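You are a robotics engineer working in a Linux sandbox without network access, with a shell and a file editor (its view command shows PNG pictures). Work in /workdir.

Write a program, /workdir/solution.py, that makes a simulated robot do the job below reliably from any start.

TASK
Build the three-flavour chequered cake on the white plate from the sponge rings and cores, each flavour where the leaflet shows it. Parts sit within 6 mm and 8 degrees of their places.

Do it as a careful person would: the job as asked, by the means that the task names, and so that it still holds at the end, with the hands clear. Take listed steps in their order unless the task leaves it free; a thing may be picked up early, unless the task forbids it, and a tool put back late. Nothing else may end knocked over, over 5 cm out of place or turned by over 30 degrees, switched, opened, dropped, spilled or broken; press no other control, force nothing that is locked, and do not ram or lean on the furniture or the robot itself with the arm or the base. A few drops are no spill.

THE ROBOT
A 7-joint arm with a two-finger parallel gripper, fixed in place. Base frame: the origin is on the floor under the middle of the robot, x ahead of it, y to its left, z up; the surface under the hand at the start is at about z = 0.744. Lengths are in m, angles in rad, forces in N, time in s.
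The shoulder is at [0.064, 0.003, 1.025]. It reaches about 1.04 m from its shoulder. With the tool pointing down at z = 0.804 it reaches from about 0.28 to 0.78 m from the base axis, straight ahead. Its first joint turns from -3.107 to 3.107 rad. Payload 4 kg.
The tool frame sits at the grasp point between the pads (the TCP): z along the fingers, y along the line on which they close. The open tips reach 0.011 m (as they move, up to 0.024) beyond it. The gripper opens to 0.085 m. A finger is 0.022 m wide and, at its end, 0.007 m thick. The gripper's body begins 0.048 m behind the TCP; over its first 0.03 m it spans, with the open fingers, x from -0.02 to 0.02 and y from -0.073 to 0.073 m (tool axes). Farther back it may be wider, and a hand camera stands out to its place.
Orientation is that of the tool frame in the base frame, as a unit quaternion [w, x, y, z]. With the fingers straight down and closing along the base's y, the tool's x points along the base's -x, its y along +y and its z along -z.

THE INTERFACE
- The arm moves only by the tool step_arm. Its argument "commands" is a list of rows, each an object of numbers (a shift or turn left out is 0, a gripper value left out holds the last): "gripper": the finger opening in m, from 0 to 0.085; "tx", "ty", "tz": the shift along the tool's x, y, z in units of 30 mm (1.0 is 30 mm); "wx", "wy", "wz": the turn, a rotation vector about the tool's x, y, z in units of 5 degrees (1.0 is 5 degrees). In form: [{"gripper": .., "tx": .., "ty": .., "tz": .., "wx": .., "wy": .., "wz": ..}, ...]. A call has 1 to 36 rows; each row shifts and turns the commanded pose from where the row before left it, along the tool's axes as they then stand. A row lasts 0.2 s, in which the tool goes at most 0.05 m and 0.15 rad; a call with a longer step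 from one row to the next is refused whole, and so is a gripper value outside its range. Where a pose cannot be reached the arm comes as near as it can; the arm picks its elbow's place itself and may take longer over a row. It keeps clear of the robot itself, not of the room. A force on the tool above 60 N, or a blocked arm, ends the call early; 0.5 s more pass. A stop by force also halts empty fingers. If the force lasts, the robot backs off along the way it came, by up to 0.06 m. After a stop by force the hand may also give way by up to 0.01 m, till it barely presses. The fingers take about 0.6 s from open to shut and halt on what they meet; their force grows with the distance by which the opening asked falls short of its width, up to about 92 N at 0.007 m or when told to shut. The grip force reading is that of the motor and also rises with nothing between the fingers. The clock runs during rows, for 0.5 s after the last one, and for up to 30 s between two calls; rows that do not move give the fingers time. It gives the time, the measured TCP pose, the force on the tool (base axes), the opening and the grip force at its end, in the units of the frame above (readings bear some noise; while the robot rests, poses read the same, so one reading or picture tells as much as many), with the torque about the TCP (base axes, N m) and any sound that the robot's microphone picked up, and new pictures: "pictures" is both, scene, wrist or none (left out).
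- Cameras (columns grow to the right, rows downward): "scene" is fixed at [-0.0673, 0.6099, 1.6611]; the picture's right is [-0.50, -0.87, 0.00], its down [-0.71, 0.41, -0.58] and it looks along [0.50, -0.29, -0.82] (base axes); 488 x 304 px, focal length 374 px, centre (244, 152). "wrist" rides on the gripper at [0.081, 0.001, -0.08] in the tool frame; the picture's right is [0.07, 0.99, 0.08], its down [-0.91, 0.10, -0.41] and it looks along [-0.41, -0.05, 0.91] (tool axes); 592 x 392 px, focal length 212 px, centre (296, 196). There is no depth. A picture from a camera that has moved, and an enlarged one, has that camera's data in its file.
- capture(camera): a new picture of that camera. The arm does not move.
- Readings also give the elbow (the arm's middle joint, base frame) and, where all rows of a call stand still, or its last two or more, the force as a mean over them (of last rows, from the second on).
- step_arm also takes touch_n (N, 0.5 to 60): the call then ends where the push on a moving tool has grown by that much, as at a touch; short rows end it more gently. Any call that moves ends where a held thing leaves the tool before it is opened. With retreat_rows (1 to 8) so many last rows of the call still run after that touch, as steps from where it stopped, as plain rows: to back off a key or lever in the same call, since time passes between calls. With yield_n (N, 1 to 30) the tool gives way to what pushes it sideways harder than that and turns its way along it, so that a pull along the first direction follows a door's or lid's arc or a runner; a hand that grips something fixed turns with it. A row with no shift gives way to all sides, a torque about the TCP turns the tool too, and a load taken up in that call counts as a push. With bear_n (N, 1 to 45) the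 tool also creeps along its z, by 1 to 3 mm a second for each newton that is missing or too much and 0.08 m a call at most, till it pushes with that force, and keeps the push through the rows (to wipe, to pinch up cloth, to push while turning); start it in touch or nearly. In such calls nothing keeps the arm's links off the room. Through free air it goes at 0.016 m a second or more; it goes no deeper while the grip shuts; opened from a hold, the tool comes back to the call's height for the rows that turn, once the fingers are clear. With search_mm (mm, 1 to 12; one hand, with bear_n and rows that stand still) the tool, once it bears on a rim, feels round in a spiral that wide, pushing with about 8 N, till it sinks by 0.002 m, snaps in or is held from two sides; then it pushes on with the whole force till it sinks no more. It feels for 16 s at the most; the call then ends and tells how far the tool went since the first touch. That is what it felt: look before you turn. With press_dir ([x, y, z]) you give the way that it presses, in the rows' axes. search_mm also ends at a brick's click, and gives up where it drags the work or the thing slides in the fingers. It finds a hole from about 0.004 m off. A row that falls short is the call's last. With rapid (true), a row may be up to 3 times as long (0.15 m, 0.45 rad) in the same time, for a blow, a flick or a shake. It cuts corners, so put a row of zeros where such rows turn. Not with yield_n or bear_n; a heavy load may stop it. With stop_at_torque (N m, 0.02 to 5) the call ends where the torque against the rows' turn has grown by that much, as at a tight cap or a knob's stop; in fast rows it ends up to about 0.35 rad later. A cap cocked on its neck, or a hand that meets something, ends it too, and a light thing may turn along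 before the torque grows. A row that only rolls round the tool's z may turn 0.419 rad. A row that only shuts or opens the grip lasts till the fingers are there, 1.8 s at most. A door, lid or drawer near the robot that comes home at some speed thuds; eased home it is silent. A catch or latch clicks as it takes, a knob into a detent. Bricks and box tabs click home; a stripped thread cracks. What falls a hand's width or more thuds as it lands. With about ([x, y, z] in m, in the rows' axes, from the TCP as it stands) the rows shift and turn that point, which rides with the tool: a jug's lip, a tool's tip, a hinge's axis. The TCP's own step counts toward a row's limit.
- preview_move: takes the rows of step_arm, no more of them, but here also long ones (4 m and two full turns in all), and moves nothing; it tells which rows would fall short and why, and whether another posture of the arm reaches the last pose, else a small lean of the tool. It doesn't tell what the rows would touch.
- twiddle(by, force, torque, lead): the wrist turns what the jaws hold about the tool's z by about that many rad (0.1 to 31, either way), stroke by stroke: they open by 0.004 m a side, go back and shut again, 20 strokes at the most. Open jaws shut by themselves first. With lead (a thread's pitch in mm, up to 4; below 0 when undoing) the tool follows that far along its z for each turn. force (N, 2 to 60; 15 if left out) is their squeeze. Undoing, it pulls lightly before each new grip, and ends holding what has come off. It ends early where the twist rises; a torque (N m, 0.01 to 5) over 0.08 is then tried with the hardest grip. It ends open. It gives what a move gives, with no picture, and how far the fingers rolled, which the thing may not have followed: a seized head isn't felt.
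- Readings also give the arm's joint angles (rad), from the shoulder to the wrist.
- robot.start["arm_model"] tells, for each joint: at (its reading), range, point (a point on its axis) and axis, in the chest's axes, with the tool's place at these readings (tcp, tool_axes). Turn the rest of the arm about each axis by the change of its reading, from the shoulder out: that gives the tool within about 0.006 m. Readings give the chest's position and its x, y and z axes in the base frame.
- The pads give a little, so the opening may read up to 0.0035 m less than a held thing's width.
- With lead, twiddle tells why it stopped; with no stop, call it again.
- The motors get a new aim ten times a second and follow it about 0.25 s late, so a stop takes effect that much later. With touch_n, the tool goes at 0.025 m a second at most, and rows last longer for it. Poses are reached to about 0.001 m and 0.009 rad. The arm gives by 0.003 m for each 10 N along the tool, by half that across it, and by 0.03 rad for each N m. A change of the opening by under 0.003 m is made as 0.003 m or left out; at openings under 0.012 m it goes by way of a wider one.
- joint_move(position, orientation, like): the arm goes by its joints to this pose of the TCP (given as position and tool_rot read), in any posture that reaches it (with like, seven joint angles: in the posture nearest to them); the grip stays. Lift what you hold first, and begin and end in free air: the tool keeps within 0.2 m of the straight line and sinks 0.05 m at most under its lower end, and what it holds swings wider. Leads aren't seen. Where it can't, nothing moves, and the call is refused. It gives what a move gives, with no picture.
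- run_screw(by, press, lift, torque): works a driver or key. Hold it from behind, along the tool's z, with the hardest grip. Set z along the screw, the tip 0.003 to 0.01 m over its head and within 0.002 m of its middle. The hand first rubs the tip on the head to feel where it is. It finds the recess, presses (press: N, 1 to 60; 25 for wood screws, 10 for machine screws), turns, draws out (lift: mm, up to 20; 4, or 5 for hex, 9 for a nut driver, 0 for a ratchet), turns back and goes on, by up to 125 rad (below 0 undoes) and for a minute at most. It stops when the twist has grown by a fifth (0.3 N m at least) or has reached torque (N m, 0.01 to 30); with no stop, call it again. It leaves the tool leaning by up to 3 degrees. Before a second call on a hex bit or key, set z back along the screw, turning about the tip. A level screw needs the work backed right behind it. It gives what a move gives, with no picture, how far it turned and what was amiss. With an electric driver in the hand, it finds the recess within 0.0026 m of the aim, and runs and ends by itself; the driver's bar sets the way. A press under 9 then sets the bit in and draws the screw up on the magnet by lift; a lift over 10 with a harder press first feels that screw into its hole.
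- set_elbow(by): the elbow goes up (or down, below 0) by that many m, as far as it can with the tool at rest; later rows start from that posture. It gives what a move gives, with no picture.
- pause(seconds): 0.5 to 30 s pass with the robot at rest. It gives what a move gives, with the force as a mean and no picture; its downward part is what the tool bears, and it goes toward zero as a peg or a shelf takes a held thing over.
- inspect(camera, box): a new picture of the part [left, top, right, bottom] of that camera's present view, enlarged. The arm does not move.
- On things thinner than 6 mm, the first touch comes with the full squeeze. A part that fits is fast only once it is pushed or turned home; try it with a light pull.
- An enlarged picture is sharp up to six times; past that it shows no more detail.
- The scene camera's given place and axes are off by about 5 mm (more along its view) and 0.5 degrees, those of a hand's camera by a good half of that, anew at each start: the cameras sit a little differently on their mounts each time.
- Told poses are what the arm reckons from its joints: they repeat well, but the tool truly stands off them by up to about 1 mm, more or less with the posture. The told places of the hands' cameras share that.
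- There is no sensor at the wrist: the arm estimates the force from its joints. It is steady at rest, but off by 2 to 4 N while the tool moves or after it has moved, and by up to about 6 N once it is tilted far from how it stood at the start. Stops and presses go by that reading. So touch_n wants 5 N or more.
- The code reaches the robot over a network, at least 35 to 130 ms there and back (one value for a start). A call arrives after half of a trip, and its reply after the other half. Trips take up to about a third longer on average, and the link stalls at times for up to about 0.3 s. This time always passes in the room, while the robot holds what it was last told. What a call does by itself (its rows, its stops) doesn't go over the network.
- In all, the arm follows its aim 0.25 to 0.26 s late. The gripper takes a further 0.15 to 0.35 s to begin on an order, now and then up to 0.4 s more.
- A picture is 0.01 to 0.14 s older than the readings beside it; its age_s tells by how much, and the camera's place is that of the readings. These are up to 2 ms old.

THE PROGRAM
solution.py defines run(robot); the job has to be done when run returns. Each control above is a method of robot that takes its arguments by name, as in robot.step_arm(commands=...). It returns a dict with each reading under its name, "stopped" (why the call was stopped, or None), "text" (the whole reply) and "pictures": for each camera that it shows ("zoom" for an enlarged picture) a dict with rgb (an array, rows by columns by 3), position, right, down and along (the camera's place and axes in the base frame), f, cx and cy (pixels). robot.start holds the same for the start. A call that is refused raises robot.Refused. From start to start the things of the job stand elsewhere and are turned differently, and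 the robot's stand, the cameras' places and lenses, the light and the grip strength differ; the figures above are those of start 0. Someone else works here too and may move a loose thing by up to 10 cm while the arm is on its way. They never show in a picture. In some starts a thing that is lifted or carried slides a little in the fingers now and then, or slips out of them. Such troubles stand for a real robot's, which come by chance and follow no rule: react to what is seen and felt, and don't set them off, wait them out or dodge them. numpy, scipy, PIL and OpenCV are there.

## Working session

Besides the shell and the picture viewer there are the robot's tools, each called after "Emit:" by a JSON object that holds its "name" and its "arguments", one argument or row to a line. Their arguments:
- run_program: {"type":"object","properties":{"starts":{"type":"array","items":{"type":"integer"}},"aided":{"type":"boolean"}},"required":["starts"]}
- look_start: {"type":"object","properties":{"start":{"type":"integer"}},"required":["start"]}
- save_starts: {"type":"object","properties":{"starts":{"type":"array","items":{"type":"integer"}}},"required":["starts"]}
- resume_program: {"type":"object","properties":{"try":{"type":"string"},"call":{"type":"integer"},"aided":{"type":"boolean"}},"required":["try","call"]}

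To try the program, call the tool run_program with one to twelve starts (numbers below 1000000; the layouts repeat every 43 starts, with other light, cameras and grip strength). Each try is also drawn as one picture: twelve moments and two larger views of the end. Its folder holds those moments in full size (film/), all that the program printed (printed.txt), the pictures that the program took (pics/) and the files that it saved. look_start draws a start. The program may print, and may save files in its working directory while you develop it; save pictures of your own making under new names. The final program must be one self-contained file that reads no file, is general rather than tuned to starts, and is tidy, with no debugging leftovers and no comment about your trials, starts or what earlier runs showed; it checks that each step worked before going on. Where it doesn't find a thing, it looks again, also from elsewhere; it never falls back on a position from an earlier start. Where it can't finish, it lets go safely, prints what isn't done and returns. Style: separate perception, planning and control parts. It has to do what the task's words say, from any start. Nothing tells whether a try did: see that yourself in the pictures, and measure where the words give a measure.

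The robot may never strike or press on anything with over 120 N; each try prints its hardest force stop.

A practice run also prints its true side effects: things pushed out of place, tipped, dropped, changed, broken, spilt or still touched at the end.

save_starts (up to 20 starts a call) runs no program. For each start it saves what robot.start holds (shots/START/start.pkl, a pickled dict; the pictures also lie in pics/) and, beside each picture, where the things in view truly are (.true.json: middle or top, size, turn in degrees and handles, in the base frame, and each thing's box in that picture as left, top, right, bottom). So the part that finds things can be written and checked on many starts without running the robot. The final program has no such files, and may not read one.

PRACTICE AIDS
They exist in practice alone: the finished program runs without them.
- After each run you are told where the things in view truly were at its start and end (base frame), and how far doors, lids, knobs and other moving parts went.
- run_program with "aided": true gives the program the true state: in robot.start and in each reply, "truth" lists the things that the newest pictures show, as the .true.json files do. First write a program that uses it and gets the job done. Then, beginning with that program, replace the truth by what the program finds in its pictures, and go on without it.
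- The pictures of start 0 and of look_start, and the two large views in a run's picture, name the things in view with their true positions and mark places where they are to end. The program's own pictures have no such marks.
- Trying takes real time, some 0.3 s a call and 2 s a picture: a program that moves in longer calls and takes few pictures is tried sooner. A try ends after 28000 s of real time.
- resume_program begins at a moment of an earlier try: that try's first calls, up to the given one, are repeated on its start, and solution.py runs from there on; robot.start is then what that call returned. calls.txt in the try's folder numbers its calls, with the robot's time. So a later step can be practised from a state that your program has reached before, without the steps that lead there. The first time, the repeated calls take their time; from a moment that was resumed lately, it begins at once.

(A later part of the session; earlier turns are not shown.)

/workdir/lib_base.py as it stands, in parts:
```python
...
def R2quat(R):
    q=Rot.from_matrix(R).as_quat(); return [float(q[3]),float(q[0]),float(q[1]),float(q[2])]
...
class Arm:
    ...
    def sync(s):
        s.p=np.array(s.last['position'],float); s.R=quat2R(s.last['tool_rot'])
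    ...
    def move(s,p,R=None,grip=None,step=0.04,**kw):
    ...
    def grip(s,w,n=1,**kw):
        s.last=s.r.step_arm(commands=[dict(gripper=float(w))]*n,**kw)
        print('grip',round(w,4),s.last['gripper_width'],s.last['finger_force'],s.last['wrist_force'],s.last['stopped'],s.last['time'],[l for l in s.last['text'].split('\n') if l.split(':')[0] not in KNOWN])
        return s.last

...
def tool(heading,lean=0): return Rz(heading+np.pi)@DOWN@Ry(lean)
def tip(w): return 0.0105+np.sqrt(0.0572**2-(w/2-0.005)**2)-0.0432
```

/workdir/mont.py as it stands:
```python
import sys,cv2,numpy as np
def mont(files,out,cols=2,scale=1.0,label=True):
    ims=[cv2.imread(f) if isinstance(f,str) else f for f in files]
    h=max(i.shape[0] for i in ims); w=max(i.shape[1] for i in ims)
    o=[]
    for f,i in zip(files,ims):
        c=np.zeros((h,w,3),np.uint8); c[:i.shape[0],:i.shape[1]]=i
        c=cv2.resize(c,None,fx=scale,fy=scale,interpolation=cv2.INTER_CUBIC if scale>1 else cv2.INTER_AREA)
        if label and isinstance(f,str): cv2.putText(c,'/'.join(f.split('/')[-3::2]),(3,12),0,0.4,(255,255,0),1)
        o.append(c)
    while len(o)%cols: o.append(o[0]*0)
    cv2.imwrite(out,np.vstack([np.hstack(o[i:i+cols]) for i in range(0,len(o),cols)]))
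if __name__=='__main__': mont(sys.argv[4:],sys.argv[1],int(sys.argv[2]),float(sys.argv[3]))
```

Emit:
{"name": "run_program", "arguments": {
  "starts": [0,9],
  "aided": true
}}

```text
start 0: the program ran to its end; ended at 356 s after 248 calls; force stops 0; side effects: cake cocoa inner broken; cake cocoa outer broken; cake cherry inner broken; cake lemon inner broken; picture: runs/008_start0/film.png
truly, at the start (base frame, m): cake plate middle [0.555, 0.298, 0.768], turned -67.0 degrees; large cocoa sponge ring middle [0.512, 0.462, 0.773], turned -126.0 degrees; small lemon sponge ring middle [0.35, 0.498, 0.773], turned -166.0 degrees; cherry sponge core middle [0.338, 0.286, 0.773], turned -62.0 degrees; large lemon sponge ring middle [0.574, 0.104, 0.773], turned 72.0 degrees; small cherry sponge ring middle [0.512, -0.043, 0.773], turned 98.0 degrees; cocoa sponge core middle [0.413, 0.338, 0.773], turned 136.0 degrees; large cherry sponge ring middle [0.414, 0.655, 0.773], turned 39.0 degrees; small cocoa sponge ring middle [0.396, -0.021, 0.773], turned -170.0 degrees; lemon sponge core middle [0.683, -0.001, 0.773], turned 122.0 degrees; olive work board middle [0.479, 0.286, 0.752], turned -80.0 degrees
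truly, at the end (base frame, m): cake plate middle [0.555, 0.298, 0.768], turned -67.0 degrees; large cocoa sponge ring middle [0.511, 0.461, 0.773], turned -126.0 degrees; small lemon sponge ring middle [0.349, 0.497, 0.773], turned -167.0 degrees; cherry sponge core middle [0.337, 0.286, 0.773], turned -63.0 degrees; large lemon sponge ring middle [0.522, 0.123, 0.773], turned 72.0 degrees; small cherry sponge ring middle [0.512, -0.043, 0.773], turned 99.0 degrees; cocoa sponge core middle [0.412, 0.338, 0.773], turned 133.0 degrees; large cherry sponge ring middle [0.414, 0.655, 0.773], turned 39.0 degrees; small cocoa sponge ring middle [0.396, -0.022, 0.773], turned -173.0 degrees; lemon sponge core middle [0.683, -0.001, 0.773], turned 122.0 degrees; jar of green olives middle [0.988, -0.122, 0.808], turned -29.0 degrees; olive work board middle [0.479, 0.286, 0.752], turned -80.0 degrees; cake leaflet middle [0.803, 0.406, 0.876], turned -77.0 degrees
F0.1 | 1.2s e-0.0 F1.0 | 1.1s e-0.1 F0.4
RES gap 3.1 comp 2.5:  1.1s e-0.1 F0.9 | 1.2s e-0.1 F0.7 | 1.2s e+0.1 F0.5 | 1.1s e+0.1 F0.3
RES gap 12.0 comp 1.5:  1.6s e-0.0 F0.3 | 1.6s e+0.1 F0.0
RES gap 12.0 comp 2.5:  1.6s e+0.3 F0.8 | 1.5s e+0.5 F0.2
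grip 0.0547 0.0543 0.1 [0.2, 0.0, 0.8] None 355.3 ['mean force: [0.23, -0.04, 0.77]']
move [ 0.683  -0.001   0.8571] err [-0.9  0.2  0.4] rot [ 0.24  0.08 -0.25] None [0.4, 0.1, -1.0] 0.0543 0.0 [-0.07, 0.916, -0.154, 1.038, 0.127, 1.199, 1.504] []
................................................................................................................................................................................................................................................................................................................................................................................................................................................................................................................................................................................................................................................................................................................................................................................................................................................................................................................................................................................................................................................................................................................................................................................................................................................................................................................................................................................................................................................................................................................................................................................................................................................................................................................................................................................................................................................................................................................................................................................................................................................................................

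start 9: the program ran to its end; ended at 413 s after 280 calls; force stops 0; side effects: cake lemon outer broken; cake cocoa inner broken; cake cocoa outer broken; cake cherry inner broken; cake cherry outer broken; cake lemon inner broken; picture: runs/008_start9/film.png
truly, at the start (base frame, m): cake plate middle [0.624, 0.223, 0.771], turned -86.0 degrees; large lemon sponge ring middle [0.587, 0.416, 0.776], turned -8.0 degrees; small cherry sponge ring middle [0.433, 0.324, 0.776], turned 8.0 degrees; cocoa sponge core middle [0.676, -0.084, 0.776], turned -57.0 degrees; large cherry sponge ring middle [0.672, 0.035, 0.776], turned 81.0 degrees; small cocoa sponge ring middle [0.476, 0.084, 0.776], turned -70.0 degrees; lemon sponge core middle [0.449, 0.226, 0.776], turned 123.0 degrees; large cocoa sponge ring middle [0.391, 0.565, 0.776], turned -142.0 degrees; small lemon sponge ring middle [0.587, -0.126, 0.776], turned 64.0 degrees; cherry sponge core middle [0.455, 0.168, 0.776], turned -57.0 degrees; olive work board middle [0.576, 0.223, 0.755], turned -76.0 degrees
truly, at the end (base frame, m): cake plate middle [0.624, 0.223, 0.771], turned -86.0 degrees; large lemon sponge ring middle [0.583, 0.418, 0.776], turned -5.0 degrees; small cherry sponge ring middle [0.432, 0.324, 0.776], turned 8.0 degrees; cocoa sponge core middle [0.676, -0.083, 0.776], turned -57.0 degrees; large cherry sponge ring middle [0.671, 0.038, 0.776], turned 83.0 degrees; small cocoa sponge ring middle [0.475, 0.085, 0.776], turned -68.0 degrees; lemon sponge core middle [0.448, 0.226, 0.776], turned 121.0 degrees; large cocoa sponge ring middle [0.389, 0.565, 0.776], turned -140.0 degrees; small lemon sponge ring middle [0.587, -0.125, 0.776], turned 65.0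 degrees; cherry sponge core middle [0.455, 0.168, 0.776], turned -56.0 degrees; olive work board middle [0.576, 0.223, 0.755], turned -76.0 degrees; cake leaflet middle [0.904, 0.17, 0.878], turned -78.0 degrees
 | 1.2s e+0.2 F0.5 | 1.2s e+0.3 F0.6
RES gap 3.1 comp 2.5:  1.1s e+0.1 F1.3 | 1.2s e+0.0 F0.9 | STOP(-0.1) 1.6s e+0.2 F0.5 | 1.2s e+0.3 F0.7
RES gap 12.0 comp 1.5:  1.6s e+0.3 F0.1 | 1.6s e+0.2 F0.2
RES gap 12.0 comp 2.5:  1.4s e+0.2 F0.9 | 1.5s e-0.0 F0.3
grip 0.0566 0.0572 0.0 [2.2, -0.5, -1.0] None 412.4 ['mean force: [2.23, -0.49, -0.93]']
move [0.455  0.168  0.8608] err [0.1 0.  0.5] rot [ 0.   0.  -0.1] None [2.1, -0.4, -0.5] 0.0572 0.0 [0.162, 0.541, -0.34, 1.831, 0.241, 0.81, 1.302] []
........................................................................................................................................................................................................................................................................................................................................................................................................................................................................................................................................................................................................................................................................................................................................................................................................................................................................................................................................................................................................................................................................................................................................................................................................................................................................................................................................................................................................................................................................................................................................................................................................................................................................................................................................................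........................................................................................................................................................................................................................................................................................................................
```

```bash
cd /workdir; for d in $(ls -d runs/* | tail -2); do echo $d; grep -E '^RES|^scale|rror' $d/printed.txt | cut -c1-200 ; done
```

```text
runs/008_start0
scale 0.9709723626558815
RES --- large cocoa sponge ring
RES gap 3.1 comp 2.0:  1.2s e+0.1 F8.3 | 1.1s e+0.7 F8.8 | 1.6s e-0.4 F6.3 | 1.2s e+0.6 F5.7
RES gap 3.1 comp 2.6:  STOP(9.7) 2.0s e+0.1 F0.1 | 1.1s e+0.2 F0.0 | 1.2s e+0.2 F0.8 | 1.2s e+0.2 F0.1
RES gap 12.0 comp 2.0:  1.5s e-0.5 F0.0 | 1.5s e+0.4 F0.5
RES gap 12.0 comp 2.6:  1.6s e-0.1 F0.1 | 1.6s e+0.3 F0.0
RES --- small lemon sponge ring
RES gap 3.1 comp 1.5:  1.1s e+0.4 F4.0 | 1.1s e+0.5 F3.6 | 1.1s e-0.8 F6.7 | 1.2s e-0.3 F6.6
RES gap 3.1 comp 2.1:  1.2s e+0.6 F5.3 | 1.1s e+0.6 F4.9 | 1.2s e+0.2 F5.9 | 1.2s e+0.2 F7.1
RES gap 12.0 comp 1.5:  1.8s e-0.7 F3.3 | STOP(-0.7) 2.7s e-0.3 F0.8
RES gap 12.0 comp 2.1:  1.4s e+0.5 F0.4 | 1.6s e+0.6 F0.4
RES --- cherry sponge core
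RES gap 3.1 comp 1.5:  1.2s e+0.4 F0.7 | 1.2s e+0.3 F1.3 | 1.2s e+0.4 F0.2 | 1.1s e+0.5 F0.7
RES gap 3.1 comp 2.5:  1.1s e-0.5 F2.5 | 1.2s e-0.2 F1.9 | STOP(0.1) 1.8s e+0.1 F0.4 | 1.2s e+0.3 F0.0
RES gap 12.0 comp 1.5:  1.5s e+0.3 F0.2 | 1.6s e+0.4 F0.1
RES gap 12.0 comp 2.5:  1.6s e+0.1 F0.1 | 1.6s e+0.1 F0.1
RES --- large lemon sponge ring
RES gap 3.1 comp 2.0:  1.2s e+0.6 F8.4 | 1.2s e+0.6 F8.4 | 1.1s e+0.7 F9.1 | 1.6s e-0.6 F5.7
RES gap 3.1 comp 2.6:  1.6s e-0.1 F6.9 | STOP(2.3) 2.1s e+0.7 F3.4 | 1.7s e-0.1 F6.6 | 1.7s e-0.1 F7.2
RES gap 12.0 comp 2.0:  1.9s e-1.8 F67.3 | 1.6s e+0.6 F4.5
RES gap 12.0 comp 2.6:  1.5s e+0.7 F4.6 | 1.4s e+0.5 F6.9
RES --- small cherry sponge ring
RES gap 3.1 comp 1.5:  1.2s e+0.2 F2.9 | 1.2s e+0.2 F2.6 | STOP(9.3) 1.7s e+0.1 F0.1 | 1.2s e+0.4 F0.3
RES gap 3.1 comp 2.1:  1.2s e+0.2 F0.8 | 1.2s e+0.5 F0.4 | 1.1s e+0.2 F0.1 | 1.2s e+0.1 F0.8
RES gap 12.0 comp 1.5:  1.6s e-0.2 F1.5 | 1.5s e-0.2 F1.0
RES gap 12.0 comp 2.1:  1.5s e+0.0 F1.1 | 1.4s e-0.4 F1.3
RES --- cocoa sponge core
RES gap 3.1 comp 1.5:  1.6s e-0.1 F0.5 | 1.2s e-0.0 F1.2 | 1.2s e+0.2 F0.5 | 1.2s e+0.5 F0.8
RES gap 3.1 comp 2.5:  1.1s e+0.0 F0.8 | 1.1s e-1.1 F2.3 | 1.2s e-0.0 F2.2 | 1.2s e+0.1 F1.1
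RES gap 12.0 comp 1.5:  1.6s e+0.3 F0.9 | 1.5s e+0.2 F0.9
RES gap 12.0 comp 2.5:  STOP(-0.6) 1.9s e-0.2 F0.5 | 1.6s e-0.3 F1.3
RES --- small cocoa sponge ring
RES gap 3.1 comp 1.5:  1.1s e-0.0 F2.2 | 1.2s e-0.1 F2.0 | 1.2s e+0.1 F1.3 | 1.2s e+0.1 F2.1
RES gap 3.1 comp 2.1:  1.1s e+0.4 F3.0 | 1.1s e+0.0 F2.2 | 1.2s e-1.6 F39.7 | 1.2s e+0.3 F0.0
RES gap 12.0 comp 1.5:  1.5s e+0.2 F0.2 | 1.5s e+0.2 F0.2
RES gap 12.0 comp 2.1:  1.8s e+0.1 F0.0 | 1.4s e+0.1 F0.1
RES --- lemon sponge core
RES gap 3.1 comp 1.5:  STOP(1.1) 1.8s e+1.1 F0.0 | 1.2s e+0.2 F0.1 | 1.2s e-0.0 F1.0 | 1.1s e-0.1 F0.4
RES gap 3.1 comp 2.5:  1.1s e-0.1 F0.9 | 1.2s e-0.1 F0.7 | 1.2s e+0.1 F0.5 | 1.1s e+0.1 F0.3
RES gap 12.0 comp 1.5:  1.6s e-0.0 F0.3 | 1.6s e+0.1 F0.0
RES gap 12.0 comp 2.5:  1.6s e+0.3 F0.8 | 1.5s e+0.5 F0.2
runs/008_start9
scale 1.0130603302999663
RES --- large lemon sponge ring
RES gap 3.1 comp 2.0:  1.2s e+0.8 F8.0 | STOP(9.4) 1.8s e+0.2 F3.3 | 1.5s e+0.3 F6.2 | 1.2s e+0.5 F10.4
RES gap 3.1 comp 2.6:  1.7s e+0.4 F8.1 | STOP(9.0) 2.4s e-0.2 F1.4 | 1.2s e+0.5 F3.8 | 1.2s e+0.8 F3.9
RES gap 12.0 comp 2.0:  1.5s e+0.1 F1.5 | 1.6s e-0.0 F1.0
RES gap 12.0 comp 2.6:  1.5s e-0.1 F3.5 | 1.6s e+0.4 F2.4
RES --- small cherry sponge ring
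RES gap 3.1 comp 1.5:  1.2s e+0.4 F3.2 | 1.6s e+0.0 F2.4 | STOP(0.1) 1.8s e-0.4 F0.1 | 1.1s e-0.3 F0.1
RES gap 3.1 comp 2.1:  1.2s e+0.1 F0.1 | 1.2s e-0.0 F0.1 | 1.3s e+0.3 F0.1 | 1.2s e+0.0 F0.1
RES gap 12.0 comp 1.5:  1.6s e+0.6 F0.1 | 1.4s e+0.6 F0.6
RES gap 12.0 comp 2.1:  1.5s e+0.2 F0.0 | 1.4s e-0.0 F0.0
RES --- cocoa sponge core
RES gap 3.1 comp 1.5:  1.2s e+0.2 F0.6 | 1.2s e+0.3 F1.3 | 1.2s e-0.0 F0.7 | 1.2s e+0.2 F1.0
RES gap 3.1 comp 2.5:  1.2s e+0.1 F1.2 | 1.2s e+0.3 F1.8 | 1.2s e+0.4 F1.3 | 1.2s e-1.4 F1.0
RES gap 12.0 comp 1.5:  1.6s e+0.4 F0.8 | 1.6s e+0.5 F1.0
RES gap 12.0 comp 2.5:  1.6s e+0.2 F1.5 | 1.8s e-0.0 F1.4
RES --- large cherry sponge ring
RES gap 3.1 comp 2.0:  1.2s e+1.0 F5.4 | 1.6s e+0.3 F4.1 | 1.1s e+0.5 F7.4 | 1.4s e+0.2 F7.5
RES gap 3.1 comp 2.6:  STOP(10.0) 2.2s e+0.5 F2.2 | 1.6s e+0.4 F7.4 | STOP(9.7) 2.2s e+0.0 F0.9 | 1.2s e+0.5 F3.6
RES gap 12.0 comp 2.0:  1.5s e+0.2 F0.9 | 1.4s e+0.1 F2.4
RES gap 12.0 comp 2.6:  1.6s e+0.6 F2.0 | 1.9s e+0.6 F1.2
RES --- small cocoa sponge ring
RES gap 3.1 comp 1.5:  STOP(9.9) 1.7s e+0.2 F1.4 | 1.1s e+0.3 F3.8 | 1.2s e+0.4 F3.5 | 1.2s e+0.1 F3.0
RES gap 3.1 comp 2.1:  1.1s e+0.6 F4.8 | 2.2s e-0.1 F23.4 | 1.2s e+0.1 F2.2 | 1.7s e-0.1 F0.8
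RES gap 12.0 comp 1.5:  1.6s e-0.4 F0.5 | 1.6s e+0.2 F0.0
RES gap 12.0 comp 2.1:  1.5s e+0.1 F0.5 | 1.6s e+0.5 F0.7
RES --- lemon sponge core
RES gap 3.1 comp 1.5:  1.1s e-0.0 F0.5 | 1.2s e-0.1 F0.6 | 1.1s e+0.2 F0.4 | 1.2s e+0.1 F0.1
RES gap 3.1 comp 2.5:  1.2s e+0.0 F1.1 | 1.2s e+0.2 F1.3 | STOP(0.7) 2.1s e+0.7 F0.1 | 1.2s e+0.1 F1.0
RES gap 12.0 comp 1.5:  1.6s e-0.2 F0.0 | 1.6s e-0.1 F0.1
RES gap 12.0 comp 2.5:  1.4s e-0.1 F0.3 | 1.5s e+0.2 F0.6
RES --- large cocoa sponge ring
RES gap 3.1 comp 2.0:  1.2s e+0.9 F9.8 | STOP(0.3) 2.1s e+0.3 F0.1 | 1.2s e+0.2 F3.4 | 1.2s e+0.8 F0.7
RES gap 3.1 comp 2.6:  1.1s e+0.5 F2.1 | 1.2s e+0.5 F3.7 | 1.9s e+6.6 F0.1 | 1.2s e+0.7 F1.0
RES gap 12.0 comp 2.0:  1.6s e-0.2 F0.6 | 1.6s e-0.2 F1.2
RES gap 12.0 comp 2.6:  1.5s e+0.5 F0.7 | 1.6s e+0.5 F0.7
RES --- small lemon sponge ring
RES gap 3.1 comp 1.5:  1.1s e+0.3 F3.7 | 1.2s e-1.8 F59.1 | 1.1s e-0.2 F0.0 | 1.2s e+0.0 F0.4
RES gap 3.1 comp 2.1:  1.2s e+0.4 F0.5 | 1.2s e+0.0 F0.0 | 1.2s e+0.0 F0.1 | 1.2s e-0.1 F0.0
RES gap 12.0 comp 1.5:  1.6s e-0.6 F0.0 | 1.6s e-0.2 F0.1
RES gap 12.0 comp 2.1:  1.6s e+0.3 F0.1 | 1.6s e+0.4 F0.3
RES --- cherry sponge core
RES gap 3.1 comp 1.5:  1.2s e+0.0 F1.1 | 1.2s e+0.6 F0.9 | 1.2s e+0.2 F0.5 | 1.2s e+0.3 F0.6
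RES gap 3.1 comp 2.5:  1.1s e+0.1 F1.3 | 1.2s e+0.0 F0.9 | STOP(-0.1) 1.6s e+0.2 F0.5 | 1.2s e+0.3 F0.7
RES gap 12.0 comp 1.5:  1.6s e+0.3 F0.1 | 1.6s e+0.2 F0.2
RES gap 12.0 comp 2.5:  1.4s e+0.2 F0.9 | 1.5s e-0.0 F0.3
```

```bash
cd /workdir; cat lib_base.py > solution.py; cat >> solution.py <<'E'
def run(robot):
    a=Arm(robot)
    T={t['name']:t for t in robot.start['truth']}
    s=T['cake plate']['size'][0]/0.172/2+T['large lemon sponge ring']['size'][0]/0.138/2
    print('scale',s)
    R=tool(np.pi*0.6)
    a.last=robot.joint_move(position=[0.45,0.1,1.05],orientation=R2quat(R),like=[0.2,0.3,0,1.4,0,1.45,1.6]); a.sync()
    def tr(name):
        t=[t for t in a.last['truth'] if t['name']==name]
        return (t[0]['centre'],t[0]['tilt']) if t else None
    for name in ['small lemon sponge ring','large lemon sponge ring']:
        Ri=(0.04675 if 'large' in name else 0.02375)*s
        w0=2*(np.sqrt(Ri**2-0.011**2)-0.007)
        print('RES ---',name,w0)
        c=np.array(T[name]['centre']); top=T[name]['foot_top_z'][1]
        R=tool(np.arctan2(c[1],c[0])+np.pi*0.5)
        g=c.copy(); g[2]=top+tip(w0)-0.018
        a.move(g+[0,0,0.06],R,grip=w0-0.012,pictures='wrist')
        a.move(g+[0,0,0.03],R)
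        c=np.array(tr(name)[0]); g[:2]=c[:2]
        a.move(g+[0,0,0.03],R)
        a.move(g,R,step=0.01)
        for dw in (-.009,-.006,-.003,0,.003,.006):
            w=float(min(0.085,w0+dw*1.02))
            r=a.grip(w,2)
            a.move(g+[0,0,0.008],R,step=0.004,pictures='wrist')
            print('RES dw %.1f e %.1f F %.1f'%((w-w0)*1e3,(r['gripper_width']-w)*1e3,r['finger_force']),r['stopped'],a.last['stopped'],((np.array(tr(name)[0])-c)*1e3).round(),tr(name)[1])
            a.move(g,R,step=0.004)
        a.grip(w0-0.01)
        a.move(g+[0,0,0.06],R,pictures='wrist')
    print(' '*2000)
E
```

```text
(no output)
```

Emit:
{"name": "run_program", "arguments": {
  "starts": [0,19],
  "aided": true
}}

```text
start 0: the program ran to its end; ended at 68 s after 49 calls; force stops 1, the hardest at 60 N; side effects: cake lemon outer is still touched; picture: runs/009_start0/film.png
truly, at the start (base frame, m): cake plate middle [0.555, 0.298, 0.768], turned -67.0 degrees; large cocoa sponge ring middle [0.512, 0.462, 0.773], turned -126.0 degrees; small lemon sponge ring middle [0.35, 0.498, 0.773], turned -166.0 degrees; cherry sponge core middle [0.338, 0.286, 0.773], turned -62.0 degrees; large lemon sponge ring middle [0.574, 0.104, 0.773], turned 72.0 degrees; small cherry sponge ring middle [0.512, -0.043, 0.773], turned 98.0 degrees; cocoa sponge core middle [0.413, 0.338, 0.773], turned 136.0 degrees; large cherry sponge ring middle [0.414, 0.655, 0.773], turned 39.0 degrees; small cocoa sponge ring middle [0.396, -0.021, 0.773], turned -170.0 degrees; lemon sponge core middle [0.683, -0.001, 0.773], turned 122.0 degrees; olive work board middle [0.479, 0.286, 0.752], turned -80.0 degrees
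truly, at the end (base frame, m): cake plate middle [0.555, 0.298, 0.768], turned -67.0 degrees; large cocoa sponge ring middle [0.512, 0.462, 0.773], turned -126.0 degrees; small lemon sponge ring middle [0.351, 0.5, 0.773], turned -166.0 degrees; cherry sponge core middle [0.338, 0.286, 0.773], turned -62.0 degrees; large lemon sponge ring middle [0.574, 0.103, 0.834], turned 72.0 degrees; small cherry sponge ring middle [0.512, -0.043, 0.773], turned 98.0 degrees; cocoa sponge core middle [0.413, 0.338, 0.773], turned 136.0 degrees; large cherry sponge ring middle [0.414, 0.655, 0.773], turned 39.0 degrees; small cocoa sponge ring middle [0.396, -0.021, 0.773], turned -170.0 degrees; olive work board middle [0.479, 0.286, 0.752], turned -80.0 degrees; cake leaflet middle [0.803, 0.406, 0.876], turned -77.0 degrees
grip 0.0641 0.064 0.1 [0.0, -0.1, 2.6] stopped in row 1: the held thing left the tool; the commanded pose is now the measured one 67.0 ['mean force: [0.14, -0.42, 6.85]', 'stops so far: 1, the hardest at 60 N', 'stopped in row 1: the held thing left the tool; the commanded pose is now the measured one']
move [0.574  0.104  0.8417] err [-0.2 -0.4 -0.5] rot [0.16 0.01 0.04] None [0.7, 0.4, -2.0] 0.064 0.1 [0.091, 0.726, -0.176, 1.508, 0.148, 0.923, 1.435] ['stops so far: 1, the hardest at 60 N']

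start 19: the program ran to its end; ended at 75 s after 49 calls; force stops 0; side effects: cake lemon outer is still touched; picture: runs/009_start19/film.png
truly, at the start (base frame, m): cake plate middle [0.679, 0.18, 0.767], turned -98.0 degrees; large lemon sponge ring middle [0.679, 0.366, 0.773], turned 117.0 degrees; small cherry sponge ring middle [0.475, 0.305, 0.773], turned -102.0 degrees; cocoa sponge core middle [0.527, 0.15, 0.773], turned 44.0 degrees; large cherry sponge ring middle [0.532, 0.548, 0.773], turned 172.0 degrees; small cocoa sponge ring middle [0.504, -0.034, 0.773], turned -124.0 degrees; lemon sponge core middle [0.492, 0.083, 0.773], turned 45.0 degrees; large cocoa sponge ring middle [0.664, -0.032, 0.773], turned -58.0 degrees; small lemon sponge ring middle [0.533, -0.17, 0.773], turned 115.0 degrees; cherry sponge core middle [0.683, -0.188, 0.773], turned -174.0 degrees; olive work board middle [0.625, 0.167, 0.75], turned -92.0 degrees
truly, at the end (base frame, m): cake plate middle [0.679, 0.18, 0.767], turned -98.0 degrees; large lemon sponge ring middle [0.679, 0.365, 0.832], turned 117.0 degrees; small cherry sponge ring middle [0.475, 0.305, 0.773], turned -102.0 degrees; cocoa sponge core middle [0.527, 0.15, 0.773], turned 44.0 degrees; large cherry sponge ring middle [0.532, 0.548, 0.773], turned 172.0 degrees; small cocoa sponge ring middle [0.503, -0.033, 0.773], turned -123.0 degrees; lemon sponge core middle [0.492, 0.083, 0.773], turned 45.0 degrees; large cocoa sponge ring middle [0.664, -0.032, 0.773], turned -58.0 degrees; cherry sponge core middle [0.683, -0.188, 0.773], turned -174.0 degrees; olive work board middle [0.625, 0.167, 0.75], turned -92.0 degrees; cake leaflet middle [0.94, 0.192, 0.874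], turned -87.0 degrees
 1.307, -0.11, 0.389, 0.106, 1.442, 1.503] []
RES dw 0.4 e 0.3 F 0.1 None None [ 1. -1. 11.] 1
move [0.679  0.366  0.7787] err [-0.6  0.5 -1.1] rot [ 0.41  0.02 -0.18] None [0.1, -0.5, 0.4] 0.0853 0.0 [0.517, 1.333, -0.11, 0.36, 0.108, 1.456, 1.513] []
grip 0.0746 0.0748 0.1 [0.1, -1.0, 1.4] None 73.8 ['mean force: [0.21, -0.92, 0.58]']
move [0.679  0.366  0.8387] err [-0.7 -0.1  0. ] rot [-0.2   0.12 -0.18] None [0.0, -0.3, -1.3] 0.0748 0.1 [0.518, 1.285, -0.112, 0.278, 0.106, 1.578, 1.52] []
```

```bash
cd /workdir; for d in $(ls -d runs/* | tail -2); do echo $d; grep -E '^RES|^scale|rror' $d/printed.txt | cut -c1-200 ; done; d=$(ls -d runs/* | tail -2|head -1); python3 mont.py v/a.png 3 0.85 $(ls $d/pics/*wrist.png | sed -n '5p;7p;8p;13p;15p;16p')
```

```text
runs/009_start0
scale 0.9709723626558815
RES --- small lemon sponge ring 0.026535958248818853
RES dw -9.2 e -0.2 F 0.0 None None [0. 0. 8.] 0
RES dw -6.1 e -0.4 F 0.0 None None [0. 0. 8.] 1
RES dw -3.1 e 0.6 F 0.1 None None [0. 0. 7.] 1
RES dw 0.0 e 0.7 F 0.0 None None [0. 0. 8.] 1
RES dw 3.1 e 0.8 F 0.0 None None [0. 1. 8.] 1
RES dw 6.1 e -2.3 F 0.0 None None [0. 0. 0.] 0
RES --- large lemon sponge ring 0.07407997801608175
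RES dw -9.2 e -0.2 F 0.2 None None [0. 0. 6.] 0
RES dw -6.1 e -0.4 F 0.1 None None [ 0. -1.  9.] 0
RES dw -3.1 e 0.6 F 0.1 None None [0. 0. 9.] 0
RES dw 0.0 e 0.6 F 0.1 None None [ 1. -1.  8.] 0
RES dw 3.1 e 0.5 F 0.0 None None [0. 0. 9.] 0
RES dw 6.1 e 1.1 F 0.0 None None [ 1. -1.  0.] 0
runs/009_start19
scale 1.0805527468823728
RES --- small lemon sponge ring 0.0323722384760679
RES dw -9.2 e 0.0 F 0.1 None None [0. 0. 8.] 1
RES dw -6.1 e -0.3 F 0.0 None None [-1. -1.  9.] 0
RES dw -3.1 e -0.2 F 0.1 None None [-1.  0.  8.] 1
RES dw 0.0 e 0.0 F 0.1 None None [1. 0. 8.] 1
RES dw 3.1 e 0.6 F 0.1 None None [0. 0. 9.] 0
RES dw 6.1 e -0.9 F 0.0 None None [0. 0. 8.] 0
RES --- large lemon sponge ring 0.08460730568322994
RES dw -9.2 e 0.2 F 0.1 None None [ 1. -1.  6.] 0
RES dw -6.1 e 0.7 F 0.1 None None [ 0. -1.  9.] 1
RES dw -3.1 e 0.5 F 0.0 None None [ 0. -1. 10.] 1
RES dw 0.0 e 0.7 F 0.0 None None [ 1. -1. 11.] 1
RES dw 0.4 e 0.3 F 0.1 None None [ 0.  0. 10.] 1
RES dw 0.4 e 0.3 F 0.1 None None [ 1. -1. 11.] 1
```

View /workdir/v/a.png

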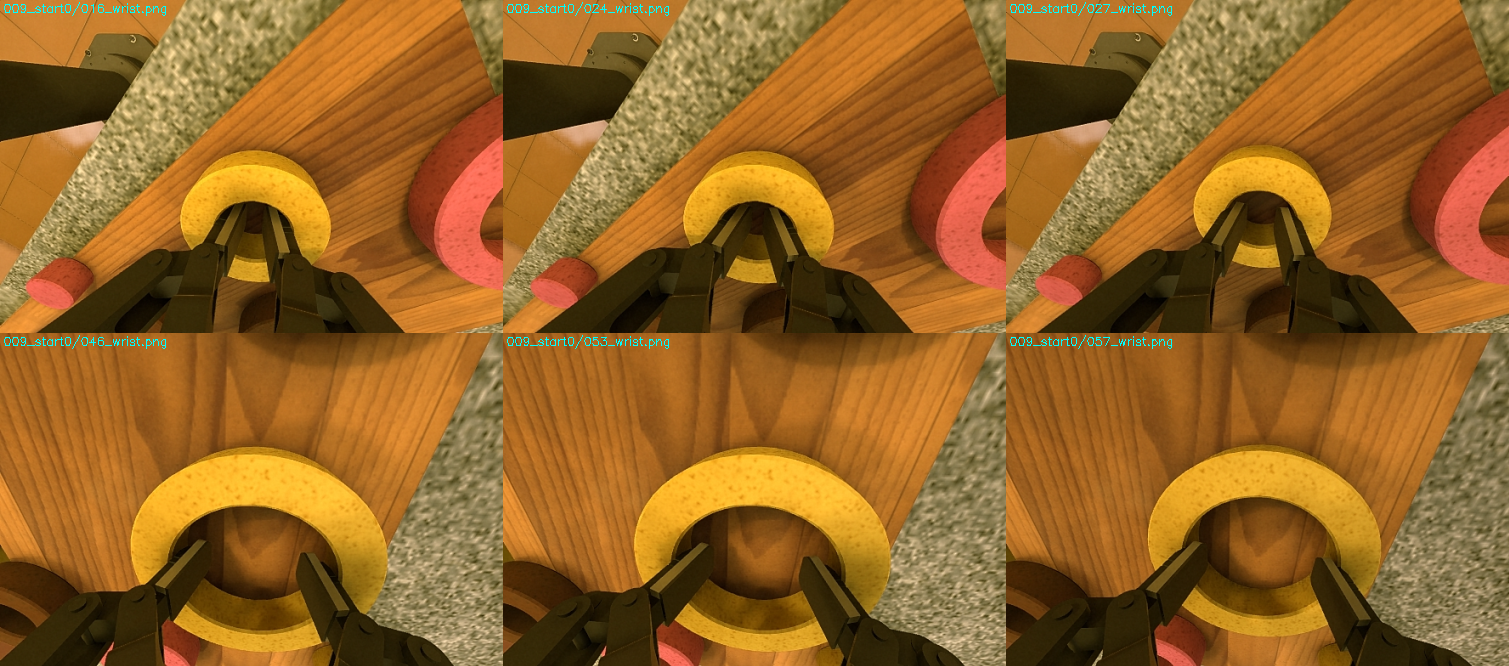

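```bash
cd /workdir; cat lib_base.py > solution.py; cat >> solution.py <<'E'
def ori(heading,lean=0,towards=0):
    return Rot.from_rotvec(np.array([np.sin(towards),-np.cos(towards),0])*lean).as_matrix()@tool(heading)
def lean_for(p):
    d=p-np.array([0.06,0,1.025]); az=np.arctan2(d[1],d[0])
    for l in np.radians(np.arange(0,60,2)):
        R=ori(az,l,az)
        if np.linalg.norm(d-0.3095*R[:,2])<0.72: return R
def run(robot):
    a=Arm(robot); D=[]
    T={t['name']:t for t in robot.start['truth']}
    def keep(tag,r):
        T.update({t['name']:t for t in r['truth']})
        for k,p in r['pictures'].items():
            D.append(dict(tag=tag,cam=k,pic=p,truth=dict(T),read={k:v for k,v in a.last.items() if k not in('pictures','truth')}))
    def shot(tag,p,R,pics='wrist',**k):
        a.move(p,R,**k); a.last=robot.step_arm(commands=[{}],pictures=pics); keep(tag,a.last)
    keep('start',robot.start)
    R=ori(0,0.3)
    a.last=robot.joint_move(position=[0.52,0.05,1.15],orientation=R2quat(R),like=[0.1,0.3,0,1.3,0,1.2,0]); a.sync(); print(a.last['text'])
    keep('over',robot.capture(camera='wrist'))
    pl=np.array(T['cake plate']['centre'])
    shot('leaf',pl+[-0.03,0,0.27],ori(0,1.15),pics='both')
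    keep('leafzoom',robot.inspect(camera='wrist',box=[126,40,466,265]))
    for dy in (0,0.27,-0.27):
        shot('survey',pl+[-0.13,dy,0.22],ori(0,0.2))
    for h in (-1.3,1.3):
        shot('plate',pl+[-0.04,0,0.12],ori(h,0.15))
    for n in sorted([n for n in T if 'sponge' in n],key=lambda n:T[n]['centre'][1]):
        c=np.array(T[n]['centre'])
        p=c+[-0.02,0,0.13]; shot('look '+n,p,lean_for(p),grip=0.085)
        c=np.array(T[n]['centre'])
        p=c+[0,0,0.06]; shot('near '+n,p,lean_for(p),grip=0.004 if 'small' in n else 0.056)
    pickle.dump(D,open('data.pkl','wb'))
    print(' '*2000)
E
```

```text
(no output)
```

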